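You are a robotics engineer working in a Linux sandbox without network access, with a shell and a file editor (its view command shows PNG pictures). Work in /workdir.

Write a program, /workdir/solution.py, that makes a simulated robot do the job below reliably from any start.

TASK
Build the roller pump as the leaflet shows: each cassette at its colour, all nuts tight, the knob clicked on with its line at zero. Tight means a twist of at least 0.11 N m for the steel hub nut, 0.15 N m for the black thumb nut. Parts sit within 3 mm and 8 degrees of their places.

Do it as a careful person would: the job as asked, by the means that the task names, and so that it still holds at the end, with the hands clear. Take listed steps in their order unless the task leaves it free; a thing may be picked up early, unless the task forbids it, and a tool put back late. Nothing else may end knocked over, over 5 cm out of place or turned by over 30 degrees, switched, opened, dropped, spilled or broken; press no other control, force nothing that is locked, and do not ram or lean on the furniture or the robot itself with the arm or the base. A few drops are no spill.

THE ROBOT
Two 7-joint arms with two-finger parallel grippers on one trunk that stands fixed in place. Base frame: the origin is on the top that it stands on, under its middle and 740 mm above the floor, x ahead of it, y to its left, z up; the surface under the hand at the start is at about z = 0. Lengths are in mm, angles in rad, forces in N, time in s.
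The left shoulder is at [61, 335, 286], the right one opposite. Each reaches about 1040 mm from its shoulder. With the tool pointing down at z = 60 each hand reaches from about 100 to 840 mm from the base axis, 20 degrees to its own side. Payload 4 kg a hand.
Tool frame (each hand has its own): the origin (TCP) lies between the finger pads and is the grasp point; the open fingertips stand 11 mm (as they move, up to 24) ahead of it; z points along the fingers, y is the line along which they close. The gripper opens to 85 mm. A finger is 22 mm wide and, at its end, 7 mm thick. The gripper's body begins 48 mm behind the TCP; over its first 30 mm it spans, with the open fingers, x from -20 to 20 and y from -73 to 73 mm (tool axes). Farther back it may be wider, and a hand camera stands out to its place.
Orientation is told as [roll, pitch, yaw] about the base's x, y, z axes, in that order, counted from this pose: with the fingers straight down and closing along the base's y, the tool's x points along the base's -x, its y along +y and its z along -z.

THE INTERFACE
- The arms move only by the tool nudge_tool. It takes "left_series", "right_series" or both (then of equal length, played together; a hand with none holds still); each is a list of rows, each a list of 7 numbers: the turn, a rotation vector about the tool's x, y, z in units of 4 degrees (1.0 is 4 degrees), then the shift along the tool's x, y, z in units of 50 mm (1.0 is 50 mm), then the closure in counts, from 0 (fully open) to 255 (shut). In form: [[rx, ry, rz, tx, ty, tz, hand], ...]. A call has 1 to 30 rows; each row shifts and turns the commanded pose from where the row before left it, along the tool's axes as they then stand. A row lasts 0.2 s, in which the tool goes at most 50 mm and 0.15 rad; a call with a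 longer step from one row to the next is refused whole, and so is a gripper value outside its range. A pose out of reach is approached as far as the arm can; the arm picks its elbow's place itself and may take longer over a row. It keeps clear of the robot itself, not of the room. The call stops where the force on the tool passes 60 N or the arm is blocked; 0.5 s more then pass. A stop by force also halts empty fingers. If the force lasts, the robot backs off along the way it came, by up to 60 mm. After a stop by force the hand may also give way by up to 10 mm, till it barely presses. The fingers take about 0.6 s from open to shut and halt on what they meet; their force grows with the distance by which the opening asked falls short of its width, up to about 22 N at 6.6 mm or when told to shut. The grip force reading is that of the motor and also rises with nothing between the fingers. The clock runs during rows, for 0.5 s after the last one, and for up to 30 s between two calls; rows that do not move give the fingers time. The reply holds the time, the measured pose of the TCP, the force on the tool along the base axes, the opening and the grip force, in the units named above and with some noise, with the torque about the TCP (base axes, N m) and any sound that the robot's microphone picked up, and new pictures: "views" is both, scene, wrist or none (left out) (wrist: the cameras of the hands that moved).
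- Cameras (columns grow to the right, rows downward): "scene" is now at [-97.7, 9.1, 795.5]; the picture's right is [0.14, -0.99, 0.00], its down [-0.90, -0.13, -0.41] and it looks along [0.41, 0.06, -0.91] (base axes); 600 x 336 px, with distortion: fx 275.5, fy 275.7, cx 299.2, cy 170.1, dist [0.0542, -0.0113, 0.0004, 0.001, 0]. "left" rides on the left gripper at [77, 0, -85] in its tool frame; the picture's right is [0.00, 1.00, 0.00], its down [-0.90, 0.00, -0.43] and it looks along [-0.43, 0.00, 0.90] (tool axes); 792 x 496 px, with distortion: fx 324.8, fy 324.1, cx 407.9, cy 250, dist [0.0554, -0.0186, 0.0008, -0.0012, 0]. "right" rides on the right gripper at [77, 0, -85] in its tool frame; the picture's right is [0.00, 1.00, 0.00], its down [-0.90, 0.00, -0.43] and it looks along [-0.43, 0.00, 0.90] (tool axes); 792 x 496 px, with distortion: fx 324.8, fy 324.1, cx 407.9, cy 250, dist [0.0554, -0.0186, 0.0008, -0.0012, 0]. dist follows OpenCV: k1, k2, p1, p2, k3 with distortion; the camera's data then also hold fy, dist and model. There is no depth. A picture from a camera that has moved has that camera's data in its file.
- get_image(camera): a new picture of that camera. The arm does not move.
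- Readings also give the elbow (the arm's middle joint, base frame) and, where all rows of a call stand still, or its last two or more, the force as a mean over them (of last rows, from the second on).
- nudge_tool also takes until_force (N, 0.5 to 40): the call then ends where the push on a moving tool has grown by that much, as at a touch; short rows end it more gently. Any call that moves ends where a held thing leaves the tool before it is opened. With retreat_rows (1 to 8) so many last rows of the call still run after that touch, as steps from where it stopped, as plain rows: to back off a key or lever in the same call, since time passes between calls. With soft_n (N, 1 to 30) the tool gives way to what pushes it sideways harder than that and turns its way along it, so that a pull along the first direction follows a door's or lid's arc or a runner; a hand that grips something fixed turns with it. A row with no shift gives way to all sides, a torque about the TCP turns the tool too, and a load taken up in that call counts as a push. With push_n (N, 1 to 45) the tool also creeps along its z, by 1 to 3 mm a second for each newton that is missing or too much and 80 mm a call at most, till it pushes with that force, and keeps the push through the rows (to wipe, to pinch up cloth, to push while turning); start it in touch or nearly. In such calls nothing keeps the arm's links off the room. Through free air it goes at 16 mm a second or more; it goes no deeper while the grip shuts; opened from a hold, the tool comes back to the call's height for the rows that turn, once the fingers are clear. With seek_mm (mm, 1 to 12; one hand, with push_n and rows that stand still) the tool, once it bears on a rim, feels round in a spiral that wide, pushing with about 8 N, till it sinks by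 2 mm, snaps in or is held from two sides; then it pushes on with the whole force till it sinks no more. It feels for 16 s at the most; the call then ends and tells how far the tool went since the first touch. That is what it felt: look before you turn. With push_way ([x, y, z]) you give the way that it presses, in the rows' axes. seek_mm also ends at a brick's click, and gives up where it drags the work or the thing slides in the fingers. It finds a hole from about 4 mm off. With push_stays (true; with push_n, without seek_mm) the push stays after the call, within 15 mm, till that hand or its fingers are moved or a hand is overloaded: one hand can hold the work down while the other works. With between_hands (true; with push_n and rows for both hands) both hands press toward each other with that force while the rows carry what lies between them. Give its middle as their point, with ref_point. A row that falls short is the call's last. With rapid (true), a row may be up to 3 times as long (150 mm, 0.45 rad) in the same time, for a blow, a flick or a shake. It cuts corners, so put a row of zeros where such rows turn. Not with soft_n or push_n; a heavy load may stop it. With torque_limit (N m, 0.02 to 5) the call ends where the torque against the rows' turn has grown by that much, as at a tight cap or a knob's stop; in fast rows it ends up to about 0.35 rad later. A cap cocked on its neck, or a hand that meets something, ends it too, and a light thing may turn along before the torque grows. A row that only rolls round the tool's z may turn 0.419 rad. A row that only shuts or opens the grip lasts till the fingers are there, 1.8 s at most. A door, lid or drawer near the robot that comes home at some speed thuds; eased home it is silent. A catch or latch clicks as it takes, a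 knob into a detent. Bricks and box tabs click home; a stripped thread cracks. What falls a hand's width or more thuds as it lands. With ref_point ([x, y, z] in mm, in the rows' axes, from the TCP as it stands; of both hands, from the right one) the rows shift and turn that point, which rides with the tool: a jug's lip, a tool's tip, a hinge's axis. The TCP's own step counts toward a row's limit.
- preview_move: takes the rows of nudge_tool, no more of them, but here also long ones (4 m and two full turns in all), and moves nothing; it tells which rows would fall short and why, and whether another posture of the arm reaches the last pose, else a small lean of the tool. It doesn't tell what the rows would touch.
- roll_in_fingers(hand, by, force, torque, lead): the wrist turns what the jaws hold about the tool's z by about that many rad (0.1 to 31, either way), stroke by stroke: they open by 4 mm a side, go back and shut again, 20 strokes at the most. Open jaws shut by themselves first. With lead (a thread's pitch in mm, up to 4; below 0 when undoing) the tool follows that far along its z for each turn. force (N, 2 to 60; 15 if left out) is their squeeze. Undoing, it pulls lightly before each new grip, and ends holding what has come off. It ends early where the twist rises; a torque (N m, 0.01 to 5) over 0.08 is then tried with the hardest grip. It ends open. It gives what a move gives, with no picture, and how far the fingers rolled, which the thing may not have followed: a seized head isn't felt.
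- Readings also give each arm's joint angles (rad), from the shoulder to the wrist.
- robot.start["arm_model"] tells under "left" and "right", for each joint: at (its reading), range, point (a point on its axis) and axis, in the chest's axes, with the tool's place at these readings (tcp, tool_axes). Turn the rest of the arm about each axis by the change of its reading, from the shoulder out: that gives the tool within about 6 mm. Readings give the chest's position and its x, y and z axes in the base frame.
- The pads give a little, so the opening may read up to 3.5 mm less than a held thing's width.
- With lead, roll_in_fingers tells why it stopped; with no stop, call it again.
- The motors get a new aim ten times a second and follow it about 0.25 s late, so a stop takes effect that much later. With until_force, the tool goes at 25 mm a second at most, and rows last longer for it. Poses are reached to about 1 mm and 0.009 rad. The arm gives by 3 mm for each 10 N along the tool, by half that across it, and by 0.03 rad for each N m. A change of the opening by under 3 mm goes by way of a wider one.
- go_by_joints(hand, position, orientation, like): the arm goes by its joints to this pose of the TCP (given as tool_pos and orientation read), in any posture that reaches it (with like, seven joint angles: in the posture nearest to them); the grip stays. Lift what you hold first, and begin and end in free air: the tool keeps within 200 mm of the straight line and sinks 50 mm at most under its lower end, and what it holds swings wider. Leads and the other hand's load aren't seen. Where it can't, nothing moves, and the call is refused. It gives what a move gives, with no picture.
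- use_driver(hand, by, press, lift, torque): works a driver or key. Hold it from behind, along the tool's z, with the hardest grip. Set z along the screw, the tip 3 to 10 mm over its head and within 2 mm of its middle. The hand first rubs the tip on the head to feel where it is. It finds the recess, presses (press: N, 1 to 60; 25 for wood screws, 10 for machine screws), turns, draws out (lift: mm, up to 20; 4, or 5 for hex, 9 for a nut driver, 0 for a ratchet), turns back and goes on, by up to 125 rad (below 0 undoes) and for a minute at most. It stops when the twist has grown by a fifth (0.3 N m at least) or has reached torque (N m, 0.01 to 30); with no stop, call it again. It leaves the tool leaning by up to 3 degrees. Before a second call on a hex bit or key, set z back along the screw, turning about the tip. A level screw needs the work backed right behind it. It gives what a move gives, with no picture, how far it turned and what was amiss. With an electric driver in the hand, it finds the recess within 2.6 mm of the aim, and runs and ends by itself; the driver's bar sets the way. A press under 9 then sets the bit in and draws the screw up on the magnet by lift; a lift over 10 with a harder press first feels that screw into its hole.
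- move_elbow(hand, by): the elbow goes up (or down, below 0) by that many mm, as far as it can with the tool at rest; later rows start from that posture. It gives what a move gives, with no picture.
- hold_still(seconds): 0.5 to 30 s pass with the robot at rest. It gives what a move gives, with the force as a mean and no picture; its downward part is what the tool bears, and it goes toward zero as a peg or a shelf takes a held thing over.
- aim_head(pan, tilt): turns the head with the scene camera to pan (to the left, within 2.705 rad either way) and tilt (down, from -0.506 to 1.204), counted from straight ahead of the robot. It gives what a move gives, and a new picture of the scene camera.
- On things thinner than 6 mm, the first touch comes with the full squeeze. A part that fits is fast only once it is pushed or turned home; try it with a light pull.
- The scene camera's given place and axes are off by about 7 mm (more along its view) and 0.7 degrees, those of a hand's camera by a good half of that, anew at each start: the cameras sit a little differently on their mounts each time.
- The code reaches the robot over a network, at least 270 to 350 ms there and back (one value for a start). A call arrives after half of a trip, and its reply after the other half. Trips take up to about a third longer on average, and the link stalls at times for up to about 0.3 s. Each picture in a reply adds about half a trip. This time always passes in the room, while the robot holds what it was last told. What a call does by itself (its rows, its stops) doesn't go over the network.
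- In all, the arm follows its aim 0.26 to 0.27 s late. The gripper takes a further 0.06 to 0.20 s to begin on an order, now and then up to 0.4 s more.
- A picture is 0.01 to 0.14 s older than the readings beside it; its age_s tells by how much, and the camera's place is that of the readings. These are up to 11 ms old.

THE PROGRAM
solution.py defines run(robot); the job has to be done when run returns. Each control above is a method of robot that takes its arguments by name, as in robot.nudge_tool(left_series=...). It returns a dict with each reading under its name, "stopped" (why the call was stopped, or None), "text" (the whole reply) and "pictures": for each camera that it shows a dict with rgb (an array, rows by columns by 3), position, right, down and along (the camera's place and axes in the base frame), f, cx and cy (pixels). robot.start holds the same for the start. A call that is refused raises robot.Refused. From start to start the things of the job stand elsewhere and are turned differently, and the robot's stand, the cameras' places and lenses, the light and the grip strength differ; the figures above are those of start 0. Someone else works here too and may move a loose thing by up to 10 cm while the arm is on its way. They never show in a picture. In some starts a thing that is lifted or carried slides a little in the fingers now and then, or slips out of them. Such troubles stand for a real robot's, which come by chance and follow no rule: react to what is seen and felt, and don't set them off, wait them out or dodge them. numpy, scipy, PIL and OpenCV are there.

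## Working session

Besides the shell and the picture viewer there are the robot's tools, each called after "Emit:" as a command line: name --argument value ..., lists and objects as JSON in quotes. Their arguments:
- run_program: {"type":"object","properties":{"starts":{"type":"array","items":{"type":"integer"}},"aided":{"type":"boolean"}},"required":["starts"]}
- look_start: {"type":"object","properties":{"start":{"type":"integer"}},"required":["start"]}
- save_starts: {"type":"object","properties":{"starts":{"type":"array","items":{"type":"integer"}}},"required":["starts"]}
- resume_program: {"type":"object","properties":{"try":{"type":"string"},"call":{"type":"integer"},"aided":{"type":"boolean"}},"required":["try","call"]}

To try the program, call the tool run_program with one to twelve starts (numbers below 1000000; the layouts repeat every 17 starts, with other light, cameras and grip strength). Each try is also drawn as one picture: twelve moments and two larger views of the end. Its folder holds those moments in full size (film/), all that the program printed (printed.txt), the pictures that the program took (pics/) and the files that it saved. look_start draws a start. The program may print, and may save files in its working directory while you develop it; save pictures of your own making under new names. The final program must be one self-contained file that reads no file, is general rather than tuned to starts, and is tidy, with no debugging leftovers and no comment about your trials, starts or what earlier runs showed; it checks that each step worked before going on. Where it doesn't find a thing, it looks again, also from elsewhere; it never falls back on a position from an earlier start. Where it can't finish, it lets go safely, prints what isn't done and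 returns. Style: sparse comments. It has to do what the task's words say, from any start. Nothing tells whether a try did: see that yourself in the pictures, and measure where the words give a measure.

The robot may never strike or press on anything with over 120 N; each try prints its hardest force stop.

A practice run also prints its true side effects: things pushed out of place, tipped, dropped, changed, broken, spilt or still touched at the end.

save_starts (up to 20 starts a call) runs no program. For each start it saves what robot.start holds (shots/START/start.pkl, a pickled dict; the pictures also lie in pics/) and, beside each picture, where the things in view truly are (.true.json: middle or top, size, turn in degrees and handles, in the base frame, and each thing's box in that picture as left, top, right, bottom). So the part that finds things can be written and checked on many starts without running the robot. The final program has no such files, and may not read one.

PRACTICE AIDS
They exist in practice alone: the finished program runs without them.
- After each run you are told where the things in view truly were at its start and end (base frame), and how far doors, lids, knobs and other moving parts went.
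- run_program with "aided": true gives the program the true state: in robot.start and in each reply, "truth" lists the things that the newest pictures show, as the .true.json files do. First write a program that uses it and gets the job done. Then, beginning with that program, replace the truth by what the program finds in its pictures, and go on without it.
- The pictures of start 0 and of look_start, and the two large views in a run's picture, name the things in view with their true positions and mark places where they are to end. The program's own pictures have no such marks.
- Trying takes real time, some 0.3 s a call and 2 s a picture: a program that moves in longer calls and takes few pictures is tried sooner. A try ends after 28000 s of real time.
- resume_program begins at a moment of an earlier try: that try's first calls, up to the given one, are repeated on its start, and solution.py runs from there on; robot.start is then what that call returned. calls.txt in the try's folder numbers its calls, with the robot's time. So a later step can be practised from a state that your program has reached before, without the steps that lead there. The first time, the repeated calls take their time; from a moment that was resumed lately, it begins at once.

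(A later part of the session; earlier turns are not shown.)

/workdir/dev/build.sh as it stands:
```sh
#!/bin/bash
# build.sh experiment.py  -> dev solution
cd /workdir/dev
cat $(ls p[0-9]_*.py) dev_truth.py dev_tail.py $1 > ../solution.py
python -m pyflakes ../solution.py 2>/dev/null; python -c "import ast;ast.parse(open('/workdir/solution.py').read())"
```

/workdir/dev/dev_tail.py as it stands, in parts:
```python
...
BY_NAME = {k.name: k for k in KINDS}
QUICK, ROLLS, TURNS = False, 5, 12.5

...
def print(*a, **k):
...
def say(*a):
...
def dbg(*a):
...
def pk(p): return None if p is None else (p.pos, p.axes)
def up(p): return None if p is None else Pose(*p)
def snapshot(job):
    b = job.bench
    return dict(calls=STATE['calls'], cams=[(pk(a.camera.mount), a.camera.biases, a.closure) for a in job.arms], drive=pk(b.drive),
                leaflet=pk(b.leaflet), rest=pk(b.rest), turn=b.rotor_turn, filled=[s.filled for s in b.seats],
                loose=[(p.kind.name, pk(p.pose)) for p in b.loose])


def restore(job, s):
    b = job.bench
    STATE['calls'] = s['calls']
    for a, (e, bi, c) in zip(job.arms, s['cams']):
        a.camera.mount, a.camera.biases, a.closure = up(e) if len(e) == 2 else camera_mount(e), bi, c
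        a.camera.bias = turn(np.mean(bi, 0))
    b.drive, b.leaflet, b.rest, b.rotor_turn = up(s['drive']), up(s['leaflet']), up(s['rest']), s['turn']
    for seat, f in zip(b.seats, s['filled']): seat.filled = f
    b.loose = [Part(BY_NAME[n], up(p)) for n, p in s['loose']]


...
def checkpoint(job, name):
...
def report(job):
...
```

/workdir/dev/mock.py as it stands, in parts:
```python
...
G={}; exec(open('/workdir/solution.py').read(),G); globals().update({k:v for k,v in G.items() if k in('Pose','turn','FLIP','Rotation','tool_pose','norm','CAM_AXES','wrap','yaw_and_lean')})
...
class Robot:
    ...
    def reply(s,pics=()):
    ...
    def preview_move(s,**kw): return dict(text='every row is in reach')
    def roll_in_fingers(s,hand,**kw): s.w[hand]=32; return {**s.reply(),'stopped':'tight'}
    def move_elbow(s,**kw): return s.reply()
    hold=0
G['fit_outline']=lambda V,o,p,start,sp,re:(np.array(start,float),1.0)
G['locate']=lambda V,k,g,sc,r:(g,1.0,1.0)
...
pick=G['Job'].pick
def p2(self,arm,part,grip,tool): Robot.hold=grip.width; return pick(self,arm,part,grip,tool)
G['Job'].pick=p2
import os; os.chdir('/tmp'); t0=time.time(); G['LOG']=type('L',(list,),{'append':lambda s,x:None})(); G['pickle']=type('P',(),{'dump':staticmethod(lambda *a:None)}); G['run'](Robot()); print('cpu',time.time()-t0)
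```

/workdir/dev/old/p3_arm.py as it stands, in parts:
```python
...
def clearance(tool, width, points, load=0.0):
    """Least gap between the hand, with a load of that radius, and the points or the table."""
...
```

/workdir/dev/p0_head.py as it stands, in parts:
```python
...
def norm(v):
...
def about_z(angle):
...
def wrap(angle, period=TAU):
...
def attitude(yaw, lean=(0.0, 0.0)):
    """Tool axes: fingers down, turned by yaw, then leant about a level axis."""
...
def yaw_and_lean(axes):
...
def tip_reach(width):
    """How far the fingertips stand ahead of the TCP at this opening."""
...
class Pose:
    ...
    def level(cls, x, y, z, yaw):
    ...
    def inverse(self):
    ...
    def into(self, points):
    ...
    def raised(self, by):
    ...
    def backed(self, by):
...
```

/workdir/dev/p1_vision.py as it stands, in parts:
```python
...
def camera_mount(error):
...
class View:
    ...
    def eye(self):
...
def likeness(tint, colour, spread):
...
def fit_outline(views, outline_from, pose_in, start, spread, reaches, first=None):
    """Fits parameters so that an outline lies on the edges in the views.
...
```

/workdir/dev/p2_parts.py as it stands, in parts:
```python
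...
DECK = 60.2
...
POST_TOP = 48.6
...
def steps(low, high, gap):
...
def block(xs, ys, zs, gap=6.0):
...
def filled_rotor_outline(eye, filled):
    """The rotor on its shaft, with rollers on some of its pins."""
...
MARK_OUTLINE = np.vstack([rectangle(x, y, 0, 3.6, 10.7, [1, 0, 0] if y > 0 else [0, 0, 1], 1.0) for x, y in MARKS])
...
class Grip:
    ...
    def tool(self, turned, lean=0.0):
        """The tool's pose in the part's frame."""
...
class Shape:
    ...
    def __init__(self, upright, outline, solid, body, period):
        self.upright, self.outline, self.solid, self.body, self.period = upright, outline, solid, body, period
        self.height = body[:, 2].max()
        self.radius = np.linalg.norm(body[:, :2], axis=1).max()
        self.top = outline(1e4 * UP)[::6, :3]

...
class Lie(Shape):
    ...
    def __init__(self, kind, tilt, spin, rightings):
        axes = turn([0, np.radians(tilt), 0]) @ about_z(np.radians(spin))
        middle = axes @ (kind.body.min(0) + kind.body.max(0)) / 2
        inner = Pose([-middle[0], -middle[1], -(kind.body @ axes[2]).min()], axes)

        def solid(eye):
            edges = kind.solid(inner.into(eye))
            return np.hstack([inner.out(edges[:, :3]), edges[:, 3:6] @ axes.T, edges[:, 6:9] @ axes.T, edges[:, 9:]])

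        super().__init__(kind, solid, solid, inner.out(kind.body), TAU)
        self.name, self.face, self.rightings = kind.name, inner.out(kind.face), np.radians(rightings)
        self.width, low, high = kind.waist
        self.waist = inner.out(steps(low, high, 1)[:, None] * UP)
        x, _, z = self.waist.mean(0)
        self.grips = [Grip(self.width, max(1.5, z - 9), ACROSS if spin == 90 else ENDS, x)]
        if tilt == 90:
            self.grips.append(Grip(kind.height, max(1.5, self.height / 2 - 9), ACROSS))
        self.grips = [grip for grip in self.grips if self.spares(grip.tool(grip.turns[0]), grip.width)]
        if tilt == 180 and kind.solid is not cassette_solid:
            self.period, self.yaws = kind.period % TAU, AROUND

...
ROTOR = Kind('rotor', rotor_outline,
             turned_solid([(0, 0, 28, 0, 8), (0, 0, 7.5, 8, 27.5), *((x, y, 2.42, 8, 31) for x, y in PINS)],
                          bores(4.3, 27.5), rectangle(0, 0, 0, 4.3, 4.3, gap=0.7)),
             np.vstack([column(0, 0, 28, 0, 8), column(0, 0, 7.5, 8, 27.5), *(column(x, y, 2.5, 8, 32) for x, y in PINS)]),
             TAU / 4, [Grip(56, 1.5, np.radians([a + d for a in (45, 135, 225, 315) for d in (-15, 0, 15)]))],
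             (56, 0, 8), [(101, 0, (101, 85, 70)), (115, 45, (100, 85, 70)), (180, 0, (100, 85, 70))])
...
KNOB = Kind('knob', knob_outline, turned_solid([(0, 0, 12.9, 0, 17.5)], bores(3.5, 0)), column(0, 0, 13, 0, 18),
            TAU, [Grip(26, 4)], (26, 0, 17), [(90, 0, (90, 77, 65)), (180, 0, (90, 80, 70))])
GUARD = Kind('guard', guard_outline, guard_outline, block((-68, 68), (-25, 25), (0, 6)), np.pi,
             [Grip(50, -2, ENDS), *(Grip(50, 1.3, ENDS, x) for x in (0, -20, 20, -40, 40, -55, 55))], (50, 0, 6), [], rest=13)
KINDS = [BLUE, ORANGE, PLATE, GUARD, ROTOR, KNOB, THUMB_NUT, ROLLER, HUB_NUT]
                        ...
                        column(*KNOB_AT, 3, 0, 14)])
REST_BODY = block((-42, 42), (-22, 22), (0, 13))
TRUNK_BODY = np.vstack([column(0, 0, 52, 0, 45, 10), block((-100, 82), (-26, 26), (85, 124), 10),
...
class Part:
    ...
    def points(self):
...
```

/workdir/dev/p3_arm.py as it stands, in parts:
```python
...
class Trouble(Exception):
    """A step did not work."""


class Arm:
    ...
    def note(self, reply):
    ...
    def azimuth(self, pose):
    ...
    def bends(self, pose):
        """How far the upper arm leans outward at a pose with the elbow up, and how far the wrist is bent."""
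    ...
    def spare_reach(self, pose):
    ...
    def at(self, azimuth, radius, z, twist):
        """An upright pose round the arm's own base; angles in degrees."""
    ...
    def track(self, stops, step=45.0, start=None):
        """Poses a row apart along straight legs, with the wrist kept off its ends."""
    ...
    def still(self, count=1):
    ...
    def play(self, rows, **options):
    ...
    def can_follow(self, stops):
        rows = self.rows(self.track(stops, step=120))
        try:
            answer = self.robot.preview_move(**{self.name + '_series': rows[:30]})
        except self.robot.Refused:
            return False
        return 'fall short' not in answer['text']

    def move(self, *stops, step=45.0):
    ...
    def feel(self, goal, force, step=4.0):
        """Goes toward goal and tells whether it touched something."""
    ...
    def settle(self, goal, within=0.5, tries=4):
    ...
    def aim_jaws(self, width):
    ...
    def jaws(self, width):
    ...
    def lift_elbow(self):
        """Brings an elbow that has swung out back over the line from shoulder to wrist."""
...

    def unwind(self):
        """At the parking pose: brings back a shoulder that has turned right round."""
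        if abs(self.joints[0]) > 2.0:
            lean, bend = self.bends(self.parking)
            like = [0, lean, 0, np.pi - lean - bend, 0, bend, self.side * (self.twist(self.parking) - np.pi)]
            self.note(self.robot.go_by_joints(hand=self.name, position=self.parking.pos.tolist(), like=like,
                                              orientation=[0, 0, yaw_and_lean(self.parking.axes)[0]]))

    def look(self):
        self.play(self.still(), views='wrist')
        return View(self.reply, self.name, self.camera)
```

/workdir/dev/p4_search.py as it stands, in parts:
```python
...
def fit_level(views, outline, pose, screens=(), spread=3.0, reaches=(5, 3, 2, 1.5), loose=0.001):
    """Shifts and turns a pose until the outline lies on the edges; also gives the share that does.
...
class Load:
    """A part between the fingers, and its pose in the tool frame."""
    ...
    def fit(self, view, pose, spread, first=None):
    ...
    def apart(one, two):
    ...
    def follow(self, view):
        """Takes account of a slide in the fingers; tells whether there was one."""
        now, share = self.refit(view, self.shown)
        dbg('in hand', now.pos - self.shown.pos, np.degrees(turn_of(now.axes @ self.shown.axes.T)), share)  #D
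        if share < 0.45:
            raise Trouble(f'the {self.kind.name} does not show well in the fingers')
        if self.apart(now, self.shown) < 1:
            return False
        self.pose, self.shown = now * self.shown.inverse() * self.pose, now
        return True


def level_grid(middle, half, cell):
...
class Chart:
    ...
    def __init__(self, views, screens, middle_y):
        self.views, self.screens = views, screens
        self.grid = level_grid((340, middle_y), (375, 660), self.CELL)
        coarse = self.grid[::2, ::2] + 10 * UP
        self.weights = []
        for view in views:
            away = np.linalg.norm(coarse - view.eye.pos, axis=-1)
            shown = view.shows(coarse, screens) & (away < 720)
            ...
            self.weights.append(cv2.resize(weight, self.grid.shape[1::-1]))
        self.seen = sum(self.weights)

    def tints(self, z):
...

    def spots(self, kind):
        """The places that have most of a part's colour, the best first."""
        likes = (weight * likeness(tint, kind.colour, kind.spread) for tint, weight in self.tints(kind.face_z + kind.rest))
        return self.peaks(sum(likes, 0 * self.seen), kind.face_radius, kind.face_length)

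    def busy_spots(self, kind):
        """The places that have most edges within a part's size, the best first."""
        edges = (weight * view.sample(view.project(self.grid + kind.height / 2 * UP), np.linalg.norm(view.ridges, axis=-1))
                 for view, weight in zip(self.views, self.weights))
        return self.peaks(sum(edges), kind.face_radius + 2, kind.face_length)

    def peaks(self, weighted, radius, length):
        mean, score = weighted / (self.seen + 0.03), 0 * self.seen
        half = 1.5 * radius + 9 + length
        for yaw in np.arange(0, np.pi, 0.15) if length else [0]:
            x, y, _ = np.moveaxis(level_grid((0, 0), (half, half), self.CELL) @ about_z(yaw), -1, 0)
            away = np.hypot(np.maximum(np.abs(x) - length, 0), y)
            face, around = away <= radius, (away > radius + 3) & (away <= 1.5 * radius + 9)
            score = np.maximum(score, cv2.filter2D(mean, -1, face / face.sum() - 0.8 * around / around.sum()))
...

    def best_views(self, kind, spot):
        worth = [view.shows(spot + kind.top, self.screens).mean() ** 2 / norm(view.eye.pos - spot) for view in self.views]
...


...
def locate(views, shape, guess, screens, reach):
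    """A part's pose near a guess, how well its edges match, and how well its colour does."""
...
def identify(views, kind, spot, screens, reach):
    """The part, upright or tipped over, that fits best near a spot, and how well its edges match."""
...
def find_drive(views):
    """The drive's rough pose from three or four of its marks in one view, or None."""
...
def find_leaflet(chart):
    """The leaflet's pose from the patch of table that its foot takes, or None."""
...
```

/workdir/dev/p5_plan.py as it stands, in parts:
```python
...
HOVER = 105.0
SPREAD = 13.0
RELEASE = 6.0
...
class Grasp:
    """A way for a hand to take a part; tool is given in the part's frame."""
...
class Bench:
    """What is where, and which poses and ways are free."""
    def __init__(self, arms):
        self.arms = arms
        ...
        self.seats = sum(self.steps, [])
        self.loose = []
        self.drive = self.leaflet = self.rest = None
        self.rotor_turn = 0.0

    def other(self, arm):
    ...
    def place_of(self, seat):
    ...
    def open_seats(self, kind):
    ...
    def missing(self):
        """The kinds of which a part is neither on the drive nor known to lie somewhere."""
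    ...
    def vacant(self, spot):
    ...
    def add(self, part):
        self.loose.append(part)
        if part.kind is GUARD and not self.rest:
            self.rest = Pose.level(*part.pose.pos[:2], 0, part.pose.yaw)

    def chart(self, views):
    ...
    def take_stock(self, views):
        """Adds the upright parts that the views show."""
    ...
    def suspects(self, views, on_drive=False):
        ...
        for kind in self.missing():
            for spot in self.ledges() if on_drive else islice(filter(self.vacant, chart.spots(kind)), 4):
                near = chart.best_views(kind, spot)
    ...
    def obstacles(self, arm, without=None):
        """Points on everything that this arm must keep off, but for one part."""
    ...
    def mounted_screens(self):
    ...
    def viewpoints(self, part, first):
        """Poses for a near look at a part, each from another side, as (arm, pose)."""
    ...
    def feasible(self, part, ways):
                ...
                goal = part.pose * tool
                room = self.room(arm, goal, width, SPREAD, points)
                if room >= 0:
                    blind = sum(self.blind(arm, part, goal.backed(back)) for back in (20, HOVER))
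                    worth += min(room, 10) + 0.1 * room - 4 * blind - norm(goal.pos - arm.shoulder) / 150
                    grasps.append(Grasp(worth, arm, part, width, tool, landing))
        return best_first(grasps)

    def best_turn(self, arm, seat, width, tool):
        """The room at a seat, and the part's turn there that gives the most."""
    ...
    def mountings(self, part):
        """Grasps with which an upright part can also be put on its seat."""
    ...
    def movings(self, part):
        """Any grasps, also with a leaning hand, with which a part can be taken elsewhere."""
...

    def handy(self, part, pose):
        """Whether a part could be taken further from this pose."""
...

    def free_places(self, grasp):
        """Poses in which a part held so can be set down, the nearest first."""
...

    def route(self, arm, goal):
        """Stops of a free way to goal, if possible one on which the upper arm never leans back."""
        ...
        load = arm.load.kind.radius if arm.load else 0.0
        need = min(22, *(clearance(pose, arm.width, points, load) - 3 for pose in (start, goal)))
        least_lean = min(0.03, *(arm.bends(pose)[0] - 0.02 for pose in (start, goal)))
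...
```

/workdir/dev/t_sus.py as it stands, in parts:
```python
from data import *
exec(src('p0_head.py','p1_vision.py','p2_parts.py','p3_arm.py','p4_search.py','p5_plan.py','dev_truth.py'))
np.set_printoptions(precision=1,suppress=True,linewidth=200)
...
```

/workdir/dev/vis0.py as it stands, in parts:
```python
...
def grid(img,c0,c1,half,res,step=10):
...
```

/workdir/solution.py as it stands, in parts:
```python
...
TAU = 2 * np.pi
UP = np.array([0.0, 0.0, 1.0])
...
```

```bash
cd /workdir/dev && python - <<'E'
s=open('p4_search.py').read()
a=s.index('    def spots(self, kind):'); b=s.index('    def best_views')
s=s[:a]+'''    def spots(self, kind):
        """The places that have most of a part's colour, the best first."""
        like = 0 * self.seen
        for tint, weight in self.tints(kind.face_z + kind.rest):
            like += weight * likeness(tint, kind.colour, kind.spread) / (self.seen + 0.03)
        radius, score = kind.face_radius, 0 * self.seen
        half = 1.5 * radius + 9 + kind.face_length
        for yaw in np.arange(0, np.pi, 0.15) if kind.face_length else [0]:
            x, y, _ = np.moveaxis(level_grid((0, 0), (half, half), self.CELL) @ about_z(yaw), -1, 0)
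            away = np.hypot(np.maximum(np.abs(x) - kind.face_length, 0), y)
            face, around = away <= radius, (away > radius + 3) & (away <= 1.5 * radius + 9)
            score = np.maximum(score, cv2.filter2D(like, -1, face / face.sum() - 0.8 * around / around.sum()))
        while score.max() > 0.08:
            spot = self.grid[np.unravel_index(score.argmax(), score.shape)]
            yield spot
            score[np.linalg.norm(self.grid - spot, axis=-1) < 1.2 * radius + 5] = 0

'''+s[b:]
open('p4_search.py','w').write(s)

s=open('p2_parts.py').read()
s=s.replace("REST_BODY = block((-42, 42), (-22, 22), (0, 13))",
"REST_BODY = np.vstack([block((-42, 42), (-22, 22), (0, 3)), *(block((x, x + 9), (-22, 22), (0, 13)) for x in (-42, 33))])")
open('p2_parts.py','w').write(s)

s=open('p3_arm.py').read()
a=s.index('    def unwind(self):'); b=s.index('    def look(self):')
s=s[:a]+'''    def unwind(self):
        """Takes an arm whose shoulder has turned right round to its parking pose, by its joints."""
        if abs(self.joints[0]) > 2.4:
            self.play(self.rows(self.track([self.pose.raised(max(1.0, 380 - self.pose.pos[2]))])))
            lean, bend = self.bends(self.parking)
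            like = [0, lean, 0, np.pi - lean - bend, 0, bend, self.side * (self.twist(self.parking) - np.pi)]
            self.note(self.robot.go_by_joints(hand=self.name, position=self.parking.pos.tolist(), like=like,
                                              orientation=[0, 0, yaw_and_lean(self.parking.axes)[0]]))

'''+s[b:]
s=s.replace('''    """A step did not work."""
''','''    """A step did not work, and may be tried again."""


class Stuck(Exception):
    """The job cannot go on."""
''')
open('p3_arm.py','w').write(s)

s=open('p5_plan.py').read()
s=s.replace('''        self.loose = []
''','''        self.loose, self.failed = [], []
''')
s=s.replace('''        if part.kind is GUARD and not self.rest:
            self.rest = Pose.level(*part.pose.pos[:2], 0, part.pose.yaw)
''','''        if part.kind is GUARD and abs(part.pose.pos[2] - GUARD.rest) < 0.1:
            if not self.rest or norm(part.pose.pos - self.rest.pos) > 35:
                self.rest = part.pose.raised(-GUARD.rest)
''')
s=s.replace("islice(filter(self.vacant, chart.spots(kind)), 4)","islice(filter(self.vacant, chart.spots(kind)), 5)")
s=s.replace('''                room = self.room(arm, goal, width, SPREAD, points)
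                if room >= 0:
                    blind = sum(self.blind(arm, part, goal.backed(back)) for back in (20, HOVER))
                    worth += min(room, 10) + 0.1 * room - 4 * blind - norm(goal.pos - arm.shoulder) / 150
''','''                room = self.room(arm, goal, width, SPREAD, points)
                failures = sum(norm(goal.pos - bad.pos) < 8 and norm(goal.axes - bad.axes) < 0.45 for bad in self.failed)
                if room >= 0 and failures < 2:
                    blind = sum(self.blind(arm, part, goal.backed(back)) for back in (20, HOVER))
                    worth += min(room, 10) + 0.1 * room - 4 * blind - 8 * failures - norm(goal.pos - arm.shoulder) / 150
''')
open('p5_plan.py','w').write(s)
E
cat > p6_job.py <<'E'


# ---------------------------------------------------------------- the job

# Places to look from, for the left and the right hand: azimuth, radius and twist.
LOOKOUTS = ([(-10, 420, 30), (-55, 320, 180), (0, 320, 180)],
            [(-10, 400, 30), (-45, 320, 180), (10, 320, 180), (55, 320, 180)])
MORE_LOOKOUTS = ([(-40, 330, 100), (-40, 330, 260), (-72, 320, 130), (20, 320, 200)],
                 [(40, 330, 260), (40, 330, 100), (72, 320, 230), (-30, 330, 260), (-80, 320, 180)])
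TRIES = 8


class Job:
    def __init__(self, robot):
        self.robot = robot
        self.arms = [Arm(robot, 'left'), Arm(robot, 'right')]
        self.bench = Bench(self.arms)
        self.last_arm = self.arms[0]
        self.begun = None
        self.search_due = self.drive_lost = False

    def build(self):
        self.persist(self.survey)
        checkpoint(self, 'surveyed')  #D
        for step in self.bench.steps:
            while not all(seat.filled for seat in step):
                self.persist(self.mount, step)
                checkpoint(self, 'seat %d' % (sum(s.filled for s in self.bench.seats) - 1))  #D

    def persist(self, action, *arguments):
        for _ in range(TRIES):
            try:
                return action(*arguments)
            except (Trouble, self.robot.Refused) as trouble:
                print(f'Trying again: {trouble}')
                report(self)  #D
                self.search_due = True
                self.get_clear(self.last_arm)
        raise Stuck('too many tries')

    def get_clear(self, arm):
        """Lifts a hand clear of the work, with its load if it still has it."""
        arm.play(arm.still(2))
        if arm.width < 5:
            arm.load = None
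        if not arm.load:
            arm.jaws(arm.width + RELEASE)
        if arm.pose.pos[2] < 190:
            out = arm.pose.raised(60) if arm.load else arm.pose.backed(60)
            arm.play(arm.rows(arm.track([out, out.raised(max(1.0, 150 - out.pos[2]))], 20)))

    def withdraw(self):
        """Sets down what a hand still holds, and takes both hands out of the way."""
        for arm in self.last_arm, self.bench.other(self.last_arm):
            for action in (self.set_down, self.lower_and_open, self.park):
                try:
                    if arm.load or action == self.park:
                        action(arm)
                except (Trouble, self.robot.Refused) as trouble:
                    print(f'While letting go: {trouble}')
                    self.get_clear(arm)

    def lower_and_open(self, arm):
        arm.feel(arm.pose.raised(-arm.pose.pos[2]), 4, step=10)
        self.release(arm)
        self.get_clear(arm)

    # Moving and looking

    def travel(self, arm, goal):
        self.last_arm = arm
        arm.unwind()
        arm.move(*self.bench.route(arm, goal), step=35 if arm.load else 45)
        arm.lift_elbow()

    def park(self, arm):
        if norm(arm.pose.pos - arm.parking.pos) > 15:
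            if not arm.load:
                arm.aim_jaws(85)
            self.travel(arm, arm.parking)

    def go(self, arm, goal):
        self.park(self.bench.other(arm))
        self.travel(arm, goal)

    def can_reach(self, arm, *goals):
        self.park(self.bench.other(arm))
        try:
            return arm.can_follow([*self.bench.route(arm, goals[0].backed(HOVER)), *goals])
        except Trouble:
            return False

    def lookouts(self, table):
        return [(arm, arm.at(azimuth, radius, 315, twist))
                for arm, rows in zip(self.arms, table) for azimuth, radius, twist in rows]

    def look_from(self, places):
        for arm, pose in places:
            try:
                arm.aim_jaws(85)
                self.go(arm, pose)
            except Trouble as trouble:
                print(f'No look from there: {trouble}')
                self.get_clear(self.last_arm)
                continue
            yield arm.look()

    def look_at(self, part, count):
        return list(islice(self.look_from(islice(self.bench.viewpoints(part, self.last_arm), count + 2)), count))

    def survey(self):
        bench = self.bench
        for arm in self.arms:
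            if arm.pose.pos[2] < 315:
                arm.move(arm.pose.raised(325 - arm.pose.pos[2]))
        views = list(self.look_from(self.lookouts(LOOKOUTS)))
        more = self.look_from(self.lookouts(MORE_LOOKOUTS))
        while True:
            bench.leaflet, bench.drive = None, find_drive(views)
            bench.leaflet = bench.drive and find_leaflet(bench.chart(views))
            if bench.leaflet:
                break
            views.append(next(more, None))
            if not views[-1]:
                raise Trouble('the drive or the leaflet is not in sight')
        for arm in self.arms[::-1]:
            views += self.calibrate(arm, [view for view in views if view.camera is arm.camera])
        rough, bench.leaflet = bench.leaflet, None
        bench.leaflet = find_leaflet(bench.chart(views)) or rough
        bench.take_stock(views)
        while bench.missing() and (view := next(more, None)):
            dbg('still missing', [kind.name for kind in bench.missing()])  #D
            views.append(view)
            bench.take_stock(views)

    def calibrate(self, arm, far_views):
        """Finds the camera's error on its mount from the drive's marks, seen from three sides."""
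        bench, views = self.bench, []
        middle = Pose(bench.drive.out([-2, 0, 0]), attitude(0))
        for twist in np.radians([250, 160, 70]):
            axes = attitude(arm.azimuth(middle) - twist)
            self.go(arm, Pose(middle.pos - axes @ [-40, 0, 92], axes))
            views.append(arm.look())

        def pose_in(x, view):
            return (view.tool * camera_mount(x[:6])).inverse() * bench.drive * Pose.level(x[6], x[7], 0, x[8])

        x, spread = np.zeros(9), [6] * 3 + [0.02] * 3 + [5, 5, 0.03]
        for some, reaches in ((views, [24, 16, 14, 8, 4, 2, 2]), (views + far_views, [5, 3, 2, 2])):
            x, share = fit_outline(some, lambda eye: MARK_OUTLINE, pose_in, x, spread, reaches)
            dbg('calibrated', arm.name, x, share)  #D
            if share < 0.5:
                raise Trouble(f'the {arm.name} camera does not show the drive where it was')
        arm.camera.mount = camera_mount(x[:6])
        bench.drive = bench.drive * Pose.level(x[6], x[7], 0, x[8])
        return views

    def find_drive_again(self):
        for view in self.look_from(self.lookouts(LOOKOUTS) + self.lookouts(MORE_LOOKOUTS)):
            rough = find_drive([view])
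            if rough:
                pose, share = fit_level([view], lambda eye: MARK_OUTLINE, rough)
                if share > 0.45:
                    self.bench.drive, self.drive_lost = pose, False
                    return
        raise Trouble('the drive is not in sight')

    def inspect(self, guess):
        """Looks from two sides at a place where a part may lie, and takes note of how it does."""
        bench, kind = self.bench, guess.kind.upright
        views, screens = self.look_at(guess, 2), bench.screens()
        if not views:
            return
        floor = guess.points[:, 2].min()
        spot = np.array([*guess.pose.pos[:2], floor * (floor > DECK / 2)])
        part, edges = identify(views, kind, spot, screens, 5 + kind.face_radius / 2)
        there = edges > 0.3
        if part.kind is kind:
            part.pose, sharp, colour = locate(views, kind, part.pose, screens, 2)
            there = sharp > 0.85 * kind.sure and colour > 0.1
            dbg('  upright', sharp, colour)  #D
        dbg('inspected', kind.name, kind.lies.index(part.kind), part.pose.pos, np.degrees(part.pose.yaw), edges, there)  #D
        if there and bench.vacant(part.pose.pos):
            bench.add(part)

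    def suspects(self):
        """Where missing parts seem to lie, seen from round the hand, from over the drive and from all round."""
        bench, arm, views = self.bench, self.last_arm, []
        below = Pose([*arm.pose.pos[:2], 250], attitude(0))
        near = [Pose(below.pos, attitude(arm.azimuth(below) - twist)) * Pose([20, 0, 0]) for twist in np.radians([180, 270, 90])]
        near = [(arm, pose) for pose in near if arm.spare_reach(pose) > 0 and clearance(pose, 85, bench.obstacles(arm)) > 20]
        wide = sorted(self.lookouts(LOOKOUTS), key=lambda place: place[0] is not arm)
        rounds = [near, wide, self.lookouts(MORE_LOOKOUTS)]
        rounds.insert(1 if norm((below.pos - bench.drive.pos)[:2]) < 160 else 2, None)
        for places in rounds:
            if places is None:
                over = self.look_at(Part(ROTOR, bench.drive.raised(POST_TOP)), 2)
                yield from (part for match, part in bench.suspects(over, on_drive=True)[:3] if match > 0.25)
                continue
            for view in self.look_from(places):
                views.append(view)
                yield from (part for match, part in bench.suspects(views)[:2] if match > 0.3)
        yield from (part for _, part in bench.suspects(views)[:4])

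    def find_missing(self):
        self.search_due, seen = False, []
        for part in self.suspects():
            if part.kind.upright in self.bench.missing() and all(norm(part.pose.pos - spot) > 8 for spot in seen):
                dbg('suspect', part.kind.name, part.pose.pos)  #D
                seen.append(part.pose.pos)
                self.inspect(part)
                if not self.bench.missing():
                    break

    # Taking and setting down

    def sight(self, arm, part, close):
        """Corrects the pose of a loose part by a new picture."""
        view, screens, kind = arm.look(), self.bench.screens(), part.kind
        if self.bench.blind(arm, part, view.tool) > 0.5:
            return
        if close:
            pose, share = fit_level([view], kind.outline, part.pose, screens)
            there = share > (0.5 if kind in KINDS else 0.3)
            dbg('close', pose.pos - part.pose.pos, np.degrees(pose.yaw - part.pose.yaw), share)  #D
        else:
            pose, edges, colour = locate([view], kind, part.pose, screens, 6)
            there = edges > 0.85 * kind.sure and (colour > 0.1 or kind not in KINDS)
            dbg('sight', pose.pos - part.pose.pos, np.degrees(pose.yaw - part.pose.yaw), edges, colour)  #D
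        if not there:
            self.bench.loose.remove(part)
            raise Trouble(f'the {kind.name} is not where it was')
        change, part.pose = part.pose.inverse() * pose, pose
        if norm(change.pos) > 5 or abs(change.yaw) > 0.2:
            raise Trouble(f'the {kind.name} does not lie as it seemed to')

    def pick(self, grasp):
        arm, part, name = grasp.arm, grasp.part, grasp.part.kind.name
        dbg('pick', name, part.kind.upright.lies.index(part.kind), part.pose.pos, arm.name, grasp.worth, grasp.width, np.degrees(yaw_and_lean(grasp.goal.axes)[1]), np.degrees(arm.twist(grasp.goal)))  #D
        arm.aim_jaws(grasp.width + SPREAD)
        self.go(arm, grasp.goal.backed(HOVER))
        self.sight(arm, part, close=False)
        nearest = grasp.tool.into(part.kind.body)[:, 2].min()
        arm.move(grasp.goal.backed(tip_reach(grasp.width) - nearest + 9))
        self.sight(arm, part, close=True)
        if arm.feel(grasp.goal, 6, step=5):
            self.bench.failed.append(grasp.goal)
            raise Trouble(f'the fingers met something at the {name}')
        arm.settle(grasp.goal, 0.8, 2)
        arm.jaws(0)
        view = arm.look()
        dbg('shut', arm.width, arm.pose.into(grasp.goal.pos), arm.force)  #D
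        if abs(arm.width - grasp.width) > 3.5:
            arm.jaws(grasp.width + SPREAD)
            self.bench.failed.append(grasp.goal)
            raise Trouble(f'the {name} was not gripped')
        arm.load = Load(part, view)
        self.bench.loose.remove(part)
        lifted = arm.pose.raised(12 if arm.pose.axes[2, 2] < -0.6 else 50)
        arm.move(lifted, lifted.backed(HOVER - 12), step=25)

    def set_down(self, arm, place=None):
        """Puts the load at a place, or at the nearest free one, and takes note of how it lies then."""
        load = arm.load
        if not place:
            held = Grasp(0, arm, Part(load.kind, arm.pose * load.pose), load.width, load.pose.inverse())
            place = self.bench.handy_place(held) or next(self.bench.free_places(held), None)
            if not place:
                raise Trouble(f'no free place for the {load.kind.name}')
        self.go(arm, (place * load.pose.inverse()).raised(90))
        arm.move((place * load.pose.inverse()).raised(25))
        if load.kind in KINDS:
            load.follow(arm.look())
        goal = place * load.pose.inverse()
        arm.move(goal.raised(10))
        arm.feel(goal.raised(-6), 3, step=2)
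        dbg('set down', place.pos, arm.pose.pos - goal.pos, arm.force)  #D
        part = Part(load.kind, Pose.level(*(arm.pose * load.pose).out(load.kind.middle)[:2], 0, place.yaw))
        part.pose = part.pose * Pose(-load.kind.middle * [1, 1, 0])
        sure = load.kind in KINDS and abs(arm.pose.pos[2] - goal.pos[2]) < 3
        arm.jaws(load.width + SPREAD)
        arm.load = None
        arm.move(arm.pose.backed(45), arm.pose.backed(45).raised(60), step=25)
        if sure:
            self.bench.add(part)
        else:
            self.inspect(part)

    def bring_out(self, part):
        """Turns a tipped part over, or takes an awkward one to where it is handier; tells whether it could."""
        bench = self.bench
        rightings = [] if part.kind in KINDS else bench.rightings(part)[:10]
        for grasp in chain(rightings, islice(bench.movings(part), 15)):
            for place in islice(bench.free_places(grasp), 0, 12, 3) if grasp.landing else [bench.handy_place(grasp)]:
                goals = place and [grasp.goal, grasp.goal.raised(90), (place * grasp.tool).raised(90), place * grasp.tool]
                if place and self.can_reach(grasp.arm, *goals):
                    self.pick(grasp)
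                    self.set_down(grasp.arm, place)
                    return True
        return False

    def parts_for(self, kinds):
        bench = self.bench
        for searches in range(3):
            parts = [part for part in bench.loose if part.kind.upright in kinds]
            if parts and not (self.search_due and bench.missing()):
                return parts
            if searches < 2:
                self.find_missing()
        raise Stuck(f'no {kinds[0].name} is to be found')

    def fetch(self, step):
        """Takes a part for one of a step's open seats; gives the hand and the seat."""
        bench, kinds = self.bench, [seat.kind for seat in step if not seat.filled]
        for _ in range(TRIES):
            parts = self.parts_for(kinds)
            for grasp in best_first(grasp for part in parts if part.kind in kinds for grasp in bench.mountings(part)[:3]):
                if self.can_reach(grasp.arm, grasp.goal):
                    self.pick(grasp)
                    return grasp.arm, bench.open_seats(grasp.part.kind)[0]
            beside = [p for p in bench.loose if p not in parts and norm(p.pose.pos - parts[0].pose.pos) < 100]
            if not any(map(self.bring_out, parts + beside)):
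                break
        raise Trouble(f'no hand can take the {kinds[0].name}')

    # Fitting

    def find_seats(self, view):
        """Corrects the poses of the drive and its rotor by a picture."""
        bench = self.bench
        pose, share = fit_level([view], lambda eye: MARK_OUTLINE, bench.drive, bench.mounted_screens(), 1.5)
        dbg('drive', (bench.drive.inverse() * pose).pos, np.degrees(pose.yaw), share)  #D
        if share < 0.3:
            self.drive_lost = True
            raise Trouble('the drive is not where it was')
        bench.drive = pose
        rotor, rollers, plate = bench.steps[:3]
        if rotor[0].filled and not plate[0].filled:
            place = bench.place_of(rotor[0])
            turned, share = fit_outline([view], lambda eye: filled_rotor_outline(eye, [s.filled for s in rollers]),
                                        lambda x, v: v.eye.inverse() * place * Pose.level(x[0], x[1], 0, x[2]),
                                        np.zeros(3), [0.7, 0.7, 0.05], (4, 3, 2, 1.5))
            dbg('rotor', turned[:2], np.degrees(bench.rotor_turn + turned[2]), share)  #D
            if share > 0.4:
                bench.rotor_turn += turned[2]

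    def seat_pose(self, arm, seat, width, tool):
        """The pose that a part held so is to have on its seat."""
        room, turned = self.bench.best_turn(arm, seat, width, tool)
        if room < -1.5:
            raise Trouble(f'the {seat.kind.name} cannot be fitted as it is held')
        return self.bench.place_of(seat) * Pose.level(0, 0, 0, turned)

    def line_up(self, arm, seat, place):
        """Brings the load to rest just over its post; gives the tool's pose with the load seated."""
        for _ in range(4):
            goal = place * arm.load.pose.inverse()
            arm.move(goal.raised(seat.entry + 12))
            arm.move(goal.raised(seat.entry + 3))
            arm.settle(goal.raised(seat.entry + 3))
            if not arm.load.follow(arm.look()):
                return goal
            arm.move(arm.pose.raised(10))
        raise Trouble(f'the {seat.kind.name} keeps sliding in the fingers')

    def push_home(self, arm, goal):
        """Lowers the load over its post; tells whether it came down on its seat."""
        if not arm.feel(goal.raised(3), 6, step=3):
            arm.feel(goal.raised(-4), 4, step=1)
        dbg('felt', arm.pose.pos - goal.pos, arm.force)  #D
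        for options in ({}, {'seek_mm': 3}):
            if arm.pose.pos[2] - goal.pos[2] < 1.5:
                break
            arm.play(arm.still(2 if options else 8), push_n=9, **options)
            dbg('pushed', options, arm.pose.pos - goal.pos, arm.force)  #D
        miss = arm.pose.pos - goal.pos
        return -3.5 < miss[2] < 1.5 and norm(miss[:2]) < 3

    def start_thread(self, arm, seat, goal):
        """Sets a nut on its post and gives it a quarter turn under a light push."""
        if not arm.feel(goal.raised(seat.entry - 5), 4, step=1.5):
            return False
        dbg('felt', arm.pose.pos - goal.pos, arm.force)  #D
        post, start, arm.load = self.bench.place_of(seat), arm.pose, None
        arm.play(arm.rows([post * Pose.level(0, 0, 0, -0.14 * k) * post.inverse() * start for k in range(1, 13)]), push_n=4)
        dbg('started', arm.pose.pos - goal.pos, arm.force)  #D
        return True

    def release(self, arm):
        arm.jaws(arm.width + RELEASE + 2 * (arm.width > 18))
        arm.load = None

    def put_on(self, arm, seat):
        load, arm.heard = arm.load, ''
        above = max(seat.entry, POST_TOP - seat.pose.pos[2]) + 28
        self.go(arm, (self.seat_pose(arm, seat, load.width, load.pose.inverse()) * load.pose.inverse()).raised(above))
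        self.begun = arm, seat
        for _ in range(3):
            view = arm.look()
            load.follow(view)
            self.find_seats(view)
            goal = self.line_up(arm, seat, self.seat_pose(arm, seat, load.width, load.pose.inverse()))
            if self.start_thread(arm, seat, goal) if seat.torque else self.push_home(arm, goal):
                self.release(arm)
                return
            arm.move(Pose([*arm.pose.pos[:2], goal.pos[2] + above], arm.pose.axes), step=15)
        raise Trouble(f'the {seat.kind.name} does not go on')

    def tighten(self, arm, seat, rise):
        """Turns a nut that stands this high over its seat until the twist rises."""
        post = self.bench.place_of(seat).raised(rise)
        arm.settle(Pose(post.pos, about_z(yaw_and_lean(arm.pose.axes)[0])) * seat.kind.grips[0].tool(0), 0.6, 3)
        for _ in range(ROLLS):
            arm.note(self.robot.roll_in_fingers(hand=arm.name, by=TURNS, force=15, torque=seat.torque, lead=1.0))
            arm.aim_jaws(arm.width)
            dbg('rolled', arm.pose.pos - post.pos, arm.force, arm.width)  #D
            if QUICK: return  #D
            if 'torque asked for' in (arm.reply['stopped'] or ''):
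                return
            if arm.reply['stopped']:
                break
        raise Trouble(f'the {seat.kind.name} does not get tight')

    def click_on(self, arm, seat):
        """Presses on the knob with shut fingers unless it has been heard to catch."""
        top = self.bench.place_of(seat).pos + (KNOB.height + tip_reach(0)) * UP
        for force in (8, 14, 20, None):
            if arm.heard.rfind('snap') > arm.heard.rfind('pop'):
                return
            if not force:
                raise Trouble('the knob does not click')
            arm.jaws(0)
            arm.move(Pose(top + 10 * UP, attitude(yaw_and_lean(arm.pose.axes)[0])))
            arm.feel(arm.pose.raised(-20), force, step=1)
            dbg('pressed', arm.pose.pos - top, arm.force, arm.heard)  #D
            arm.move(arm.pose.raised(80))

    def on_post(self, views, seat, strictness):
        """The pose in which the views show a part on a seat's post, or None."""
        place = self.bench.place_of(seat)
        found = [locate(views, seat.kind, place.raised(rise), [], 1.5) for rise in (0, 3.5, 7)]
        dbg('on post', *[((place.inverse() * p).pos, round(np.degrees((place.inverse() * p).yaw), 1), round(e, 2)) for p, e, _ in found])  #D
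        pose, edges, _ = max(found, key=lambda fit: fit[1] - 0.04 * norm((fit[0].pos - place.pos) * [1, 1, 0.1]))
        return pose if edges > strictness * seat.kind.sure and norm((pose.pos - place.pos)[:2]) < 2.5 else None

    def sits_well(self, seat, pose):
        miss = self.bench.place_of(seat).inverse() * pose
        return bool(pose) and miss.pos[2] < 3 and abs(wrap(miss.yaw, seat.kind.period or TAU)) < 0.12

    def take_up_again(self, step):
        """After a mishap at a seat: the hand and the seat if the missing part is on a post, and how high."""
        bench, (arm, begun) = self.bench, self.begun
        if begun.kind in bench.missing():
            views = self.look_at(Part(begun.kind, bench.place_of(begun)), 2)
            for seat in bench.open_seats(begun.kind):
                pose = self.on_post(views, seat, 0.85)
                if pose and (seat.torque or self.sits_well(seat, pose)):
                    return arm, seat, pose.pos[2] - bench.place_of(seat).pos[2]
                if pose:
                    bench.add(Part(seat.kind, pose))
                    break
        self.begun = None
        return None

    def mount(self, step):
        """Fills one of a step's open seats."""
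        bench = self.bench
        for arm in self.arms:
            if arm.load:
                self.set_down(arm)
        if self.drive_lost:
            self.find_drive_again()
        again = self.begun and self.take_up_again(step)
        if again:
            arm, seat, rise = again
            grip = seat.kind.grips[0]
            goal = self.seat_pose(arm, seat, grip.width, grip.tool(grip.turns[0])).raised(rise) * grip.tool(grip.turns[0])
            arm.aim_jaws(grip.width + SPREAD)
            self.go(arm, goal.raised(90))
            if seat.torque and arm.feel(goal, 6, step=10):
                raise Trouble(f'the fingers met something at the {seat.kind.name}')
        else:
            arm, seat = self.fetch(step)
            self.put_on(arm, seat)
            rise = seat.entry - 0.5
        if seat.torque:
            self.tighten(arm, seat, rise)
        if seat.torque or not again:
            arm.move(arm.pose.raised(90))
        if seat.kind is KNOB:
            self.click_on(arm, seat)
        views = [arm.look()]
        if QUICK and seat.torque: self.on_post(views, seat, 0.6); seat.filled, self.begun = True, None; return  #D
        pose = self.on_post(views, seat, 0.6)
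        if not (pose and self.sits_well(seat, pose)):
            raise Trouble(f'the {seat.kind.name} does not sit well')
        seat.filled, self.begun = True, None
E
python - <<'E'
s=open('/workdir/dev/p5_plan.py').read()
a=s.index('    def handy(self, part, pose):'); b=s.index('    def free_places')
s=s[:a]+s[b:]
s=s.replace('''    def route(self, arm, goal):''','''    def handy_place(self, grasp):
        """The nearest free place from which the part could be mounted or turned over, or None."""
        part, pose = grasp.part, grasp.part.pose
        for place in list(islice(self.free_places(grasp), 25)):
            part.pose = Pose.level(*place.pos[:2], 0, place.yaw)
            onward = self.mountings(part) if part.kind in KINDS else self.rightings(part)
            part.pose = pose
            if onward and norm(place.pos - pose.pos) + 100 * norm(place.axes - pose.axes) > 20:
                return place
        return None

    def route(self, arm, goal):''')
open('/workdir/dev/p5_plan.py','w').write(s)
s=open('/workdir/dev/p2_parts.py').read()
s=s.replace('''        self.height = body[:, 2].max()
''','''        self.height, self.middle = body[:, 2].max(), (body.min(0) + body.max(0)) / 2
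''').replace('''        middle = axes @ (kind.body.min(0) + kind.body.max(0)) / 2
''','''        middle = axes @ kind.middle
''')
open('/workdir/dev/p2_parts.py','w').write(s)
s=open('/workdir/dev/dev_tail.py').read()
s=s.replace("QUICK, ROLLS, TURNS = False, 5, 12.5","QUICK, ROLLS, TURNS = False, 4, 12.5")
s=s.replace("loose=[(p.kind.name, pk(p.pose)) for p in b.loose])","loose=[(p.kind.name, pk(p.pose)) for p in b.loose], lies=[p.kind.upright.lies.index(p.kind) for p in b.loose])")
s=s.replace("b.loose = [Part(BY_NAME[n], up(p)) for n, p in s['loose']]","b.loose = [Part(BY_NAME[n].lies[i], up(p)) for (n, p), i in zip(s['loose'], s.get('lies', [0] * 20))]")
open('/workdir/dev/dev_tail.py','w').write(s)
s=open('/workdir/dev/mock.py').read()
s=s.replace("G['fit_outline']=lambda V,o,p,start,sp,re:","G['fit_outline']=lambda V,o,p,start,sp,re,first=None:")
s=s.replace("def p2(self,arm,part,grip,tool): Robot.hold=grip.width; return pick(self,arm,part,grip,tool)","def p2(self,g): Robot.hold=g.width; return pick(self,g)")
s=s.replace("'stopped':'tight'","'stopped':'torque asked for'")
s=s.replace("G['Job'].pick=p2","G['Job'].pick=p2\nG['Job'].click_on=lambda *a:None\nG['Job'].push_home=lambda s,a,g:(a.move(g),True)[1]\nG['Job'].start_thread=lambda s,a,seat,g:(a.move(g.raised(6)),True)[1]")
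open('/workdir/dev/mock.py','w').write(s)
E
cat > x3.py <<'E'


def experiment(robot):
    global QUICK, ROLLS, TURNS
    QUICK, ROLLS, TURNS = True, 1, 4.0
    job = Job(robot)
    try:
        job.build()
    except Stuck as stuck:
        say('Stuck:', stuck)
    job.withdraw()
    say('open:', [s.kind.name for s in job.bench.seats if not s.filled])
E
./build.sh x3.py; for n in 0 3; do python mock.py $n; grep -v -E "held|in hand|sight|close|shut|drive|rotor \[|on post|calibr" /tmp/dbg.txt | cut -c1-150 | head -60; done
```

```text
open: []
cpu 16.249205827713013
0, in experiment
  File "<string>", line 1350, in build
  File "<string>", line 1356, in persist
  File "<string>", line 1806, in mount
  File "<string>", line 1639, in fetch
  File "<string>", line 1632, in parts_for
  File "<string>", line 1530, in find_missing
  File "<string>", line 1525, in suspects
  File "<string>", line 1144, in suspects
AttributeError: 'C' object has no attribute 'spots'

cpu 11.062938690185547grep: /tmp/dbg.txt: No such file or directory
grep: /tmp/dbg.txt: No such file or directory
```

```bash
cd /workdir/dev && grep -v -E "held|in hand|sight|close|shut|drive|rotor \[|on post|calibr" dbg.txt | cut -c1-170 | head -40; cat t_plan.py | head -20; python -m pyflakes ../solution.py
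```

```text
[31 75] CHECKPOINT surveyed
[32 75] pick rotor 0 [369. 409.   0.] left 14.73 56 [ 0. -0.] 154.34
[49 101] CHECKPOINT seat 0
[50 101] pick roller 0 [281. 181.   0.] left 10.43 14.70 [ 0. -0.] 179.01
[67 123] CHECKPOINT seat 1
[69 126] pick roller 0 [216. 149.   0.] right 9.06 14.70 [ 0. -0.] 174.96
[86 150] CHECKPOINT seat 2
[87 150] pick roller 0 [217. 251.   0.] right 8.25 14.70 [ 0. -0.] 183.88
[104 173] CHECKPOINT seat 3
[106 175] pick roller 0 [197. 294.   0.] left 6.83 14.70 [ 4.58 23.56] 178.08
[119 195] set down [325.   250.05   0.  ] [ 0.  0. -6.] [0 0 0]
[125 205] inspected roller 1 [333.5  251.75   0.  ] 50.64 0.00 False
0, in experiment
  File "<string>", line 1350, in build
  File "<string>", line 1356, in persist
  File "<string>", line 1806, in mount
  File "<string>", line 1639, in fetch
  File "<string>", line 1632, in parts_for
  File "<string>", line 1530, in find_missing
  File "<string>", line 1525, in suspects
  File "<string>", line 1144, in suspects
AttributeError: 'C' object has no attribute 'spots'

Traceback (most recent call last):
  File "<string>", line 1925, in run
  File "<string>", line 1950, in experiment
  File "<string>", line 1350, in build
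  File "<string>", line 1356, in persist
  File "<string>", line 1806, in mount
  File "<string>", line 1639, in fetch
  File "<string>", line 1632, in parts_for
  File "<string>", line 1530, in find_missing
  File "<string>", line 1525, in suspects
  File "<string>", line 1144, in suspects
AttributeError: 'C' object has no attribute 'spots'

cpu 12.117015799
from data import *
import json,time
exec(src('p0_head.py','p1_vision.py','p2_parts.py','p3_arm.py','p5_plan.py','dev_truth.py'))
def layout(i):
    if i in STARTS:
        D=load('../runs/007_start%d'%i); return D[1],D[2]
    T={}
    for c in ('scene','left','right'):
        for t in json.load(open(f'../shots/{i}/pics/000_{c}.true.json'))['things']: T[(t['name'],tuple(t['centre']))]=t
    return list(T.values()),pickle.load(open(f'../shots/{i}/start.pkl','rb'))
if __name__=='__main__':
  L={}
  for i in range(17):
    T,s=layout(i); L[i]=T
    class R: start=s
    arms=[Arm(R,'left'),Arm(R,'right')]
    b=Bench(arms); fill_from_truth(b,T); out=[]; t0=time.time()
    for seat in b.seats:
        c=[(b.plans(p,seat),p) for p in b.loose if p.kind is seat.kind]
        if not c: out.append('MISSING'); continue
python3.13: No module named pyflakes
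```

```bash
cd /workdir/dev && python - <<'E'
s=open('p6_job.py').read()
s=s.replace('''        if load.kind in KINDS:
            load.follow(arm.look())
        goal = place * load.pose.inverse()
''','''        sure = load.kind in KINDS and load.follow(arm.look()) is not None
        goal = place * load.pose.inverse()
''')
s=s.replace('''        sure = load.kind in KINDS and abs(arm.pose.pos[2] - goal.pos[2]) < 3
        arm.jaws(load.width + SPREAD)''','''        sure = sure and abs(arm.pose.pos[2] - goal.pos[2]) < 3
        arm.jaws(load.width + SPREAD)''')
s=s.replace('''        else:
            self.inspect(part)

    def bring_out''','''        else:
            self.search_due = True
            self.inspect(part)

    def bring_out''')
s=s.replace("sure = load.kind in KINDS and load.follow(arm.look()) is not None","sure = load.kind in KINDS and load.follow(arm.look()) != 'unclear'")
s=s.replace('''            if not arm.load.follow(arm.look()):
                return goal
            arm.move(arm.pose.raised(10))
        raise Trouble(f'the {seat.kind.name} keeps sliding in the fingers')''','''            if arm.load.follow(arm.look()) == 'steady':
                return goal
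            arm.move(arm.pose.raised(10))
        raise Trouble(f'the {seat.kind.name} does not sit steadily in the fingers')''')
s=s.replace('''            load.follow(view)
            self.find_seats(view)
''','''            if load.follow(view) == 'unclear':
                raise Trouble(f'the {seat.kind.name} does not show well in the fingers')
            self.find_seats(view)
''')
s=s.replace("pose = self.on_post(views, seat, 0.85)","pose = views and self.on_post(views, seat, 0.85)")
s=s.replace("return bool(pose) and miss.pos[2] < 3","return miss.pos[2] < 3")
open('p6_job.py','w').write(s)
s=open('p4_search.py').read()
s=s.replace('''        """Takes account of a slide in the fingers; tells whether there was one."""''','''        """Takes account of a slide in the fingers; gives 'steady', 'slid' or 'unclear'."""''')
s=s.replace('''            raise Trouble(f'the {self.kind.name} does not show well in the fingers')
        if self.apart(now, self.shown) < 1:
            return False''','''            return 'unclear'
        if self.apart(now, self.shown) < 1:
            return 'steady\'''').replace('''self.pose, now
        return True''','''self.pose, now
        return 'slid\'''')
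s=s.replace("self.seen = sum(self.weights)","self.seen = sum(self.weights, np.zeros(self.grid.shape[:2], np.float32))")
open('p4_search.py','w').write(s)
s=open('p5_plan.py').read()
s=s.replace("list(islice(self.free_places(grasp), 25))","islice(self.free_places(grasp), 0, 90, 3)")
s=s.replace('''        need = min(22, *(clearance''','''        if clearance(goal, 0, points) < 1:
            raise Trouble(f'no room for the {arm.name} hand')
        need = min(22, *(clearance''')
open('p5_plan.py','w').write(s)
s=open('p3_arm.py').read()
s=s.replace('''        rows = self.rows(self.track(stops, step=120))
''','''        rows = self.rows(self.track(stops, step=120))
        if len(rows) > 30:
            rows = self.rows(self.track(stops, step=300))
''')
open('p3_arm.py','w').write(s)
s=open('mock.py').read()
s=s.replace("G['Job'].pick=p2\n","G['Job'].pick=p2\nfeel=G['Arm'].feel\nG['Arm'].feel=lambda s,g,f,step=4:feel(s,g.raised(6*(f==3)),f,step)\n")
open('mock.py','w').write(s)
E
./build.sh x3.py; for n in 1 2 3 4 6 7 8 9 10 12 13 14 16; do echo "== $n $(python mock.py $n | tr '\n' ' ' | cut -c1-300) $(grep -c 'set down' dbg.txt) set-downs, $(grep CHECK dbg.txt | tail -1)"; grep -E "Trying|TWIST|No look" dbg.txt | head -3; done; sed -n 126,140p ../runs/010_start109/printed.txt | cut -c1-200; grep -h -B1 "\] started" ../runs/010*/printed.txt | grep felt | sed 's/.*felt *\(True\|False\)\? *\[//' | awk '{print $3}' | tr -d ']' | sort -n | tr '\n' ' '
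```

```text
== 1 open: [] cpu 21.74608063697815  2 set-downs, [304 463] CHECKPOINT seat 12
== 2 open: [] cpu 23.454347848892212  3 set-downs, [324 497] CHECKPOINT seat 12
== 3 open: [] cpu 19.14400601387024  3 set-downs, [325 483] CHECKPOINT seat 12
== 4 open: [] cpu 25.56847882270813  3 set-downs, [322 497] CHECKPOINT seat 12
== 6 open: [] cpu 26.73355484008789  2 set-downs, [310 489] CHECKPOINT seat 12
== 7 open: [] cpu 29.824021577835083  2 set-downs, [308 484] CHECKPOINT seat 12
== 8 open: [] cpu 19.300233840942383  2 set-downs, [308 475] CHECKPOINT seat 12
== 9 open: [] cpu 17.714099407196045  2 set-downs, [305 463] CHECKPOINT seat 12
== 10 open: [] cpu 20.899658918380737  3 set-downs, [324 495] CHECKPOINT seat 12
== 12 open: [] cpu 15.98121976852417  2 set-downs, [304 453] CHECKPOINT seat 12
== 13 open: [] cpu 33.83949875831604  4 set-downs, [338 509] CHECKPOINT seat 12
== 14 open: [] cpu 21.130377292633057  1 set-downs, [291 445] CHECKPOINT seat 12
== 16 open: [] cpu 22.152381896972656  2 set-downs, [309 475] CHECKPOINT seat 12
Trying again: no free way for the left hand
[221 438] in hand [-0.35  0.   -0.36] [-0.07 -1.59  3.61] 0.68
[221 438] drive [ 0.12 -0.06  0.  ] 0.04 0.81
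[221 438] rotor [-0.7 -0.3] 4.41 0.43
[224 443] in hand [-0.02  0.01  0.02] [-0.01 -0.02  0.4 ] 0.68
   <226 nudge_tool> stopped in row 3 (left hand): the force on the tool changed by as much as was asked; the commanded pose now lies on the row's line, as far along as the tool got
[226 447] felt [-0.87 -0.31  4.11] [0.5 1.1 0.9]
[227 450] pushed {} [-0.97 -0.31  4.11] [0.06 2.2  7.99]
   <228 nudge_tool> the left tool went since the first touch: [-0.1, 0.8, -0.5]
[228 467] pushed {'seek_mm': 3} [-1.17  0.59  3.51] [-0.13  0.31  7.38]
   <229 nudge_tool> the left tool went since the first touch: [1.6, -0.5, -0.1]
[229 484] pushed {'seek_mm': 3} [0.73 0.29 3.51] [-1.49 -0.12  7.54]
[231 487] in hand [-0.08 -0.03 -0.66] [-0.03  0.62  1.19] 0.69
[231 487] drive [-0.12  0.18  0.  ] 0.00 0.83
[231 487] rotor [ 0.04 -0.08] 2.71 0.45
[238 495] in hand [-0.13 -0.03 -0.6 ] [-0.03  0.63  0.96] 0.68
4.4 4.5 4.69 4.89 4.9 4.9 5. 5.1 5.21 5.25 5.3 5.3 5.3 5.3 5.44 5.49 5.5 5.7 5.9 5.9 6. 6.1 6.1 6.19 6.2 6.21 6.59 6.7 
```

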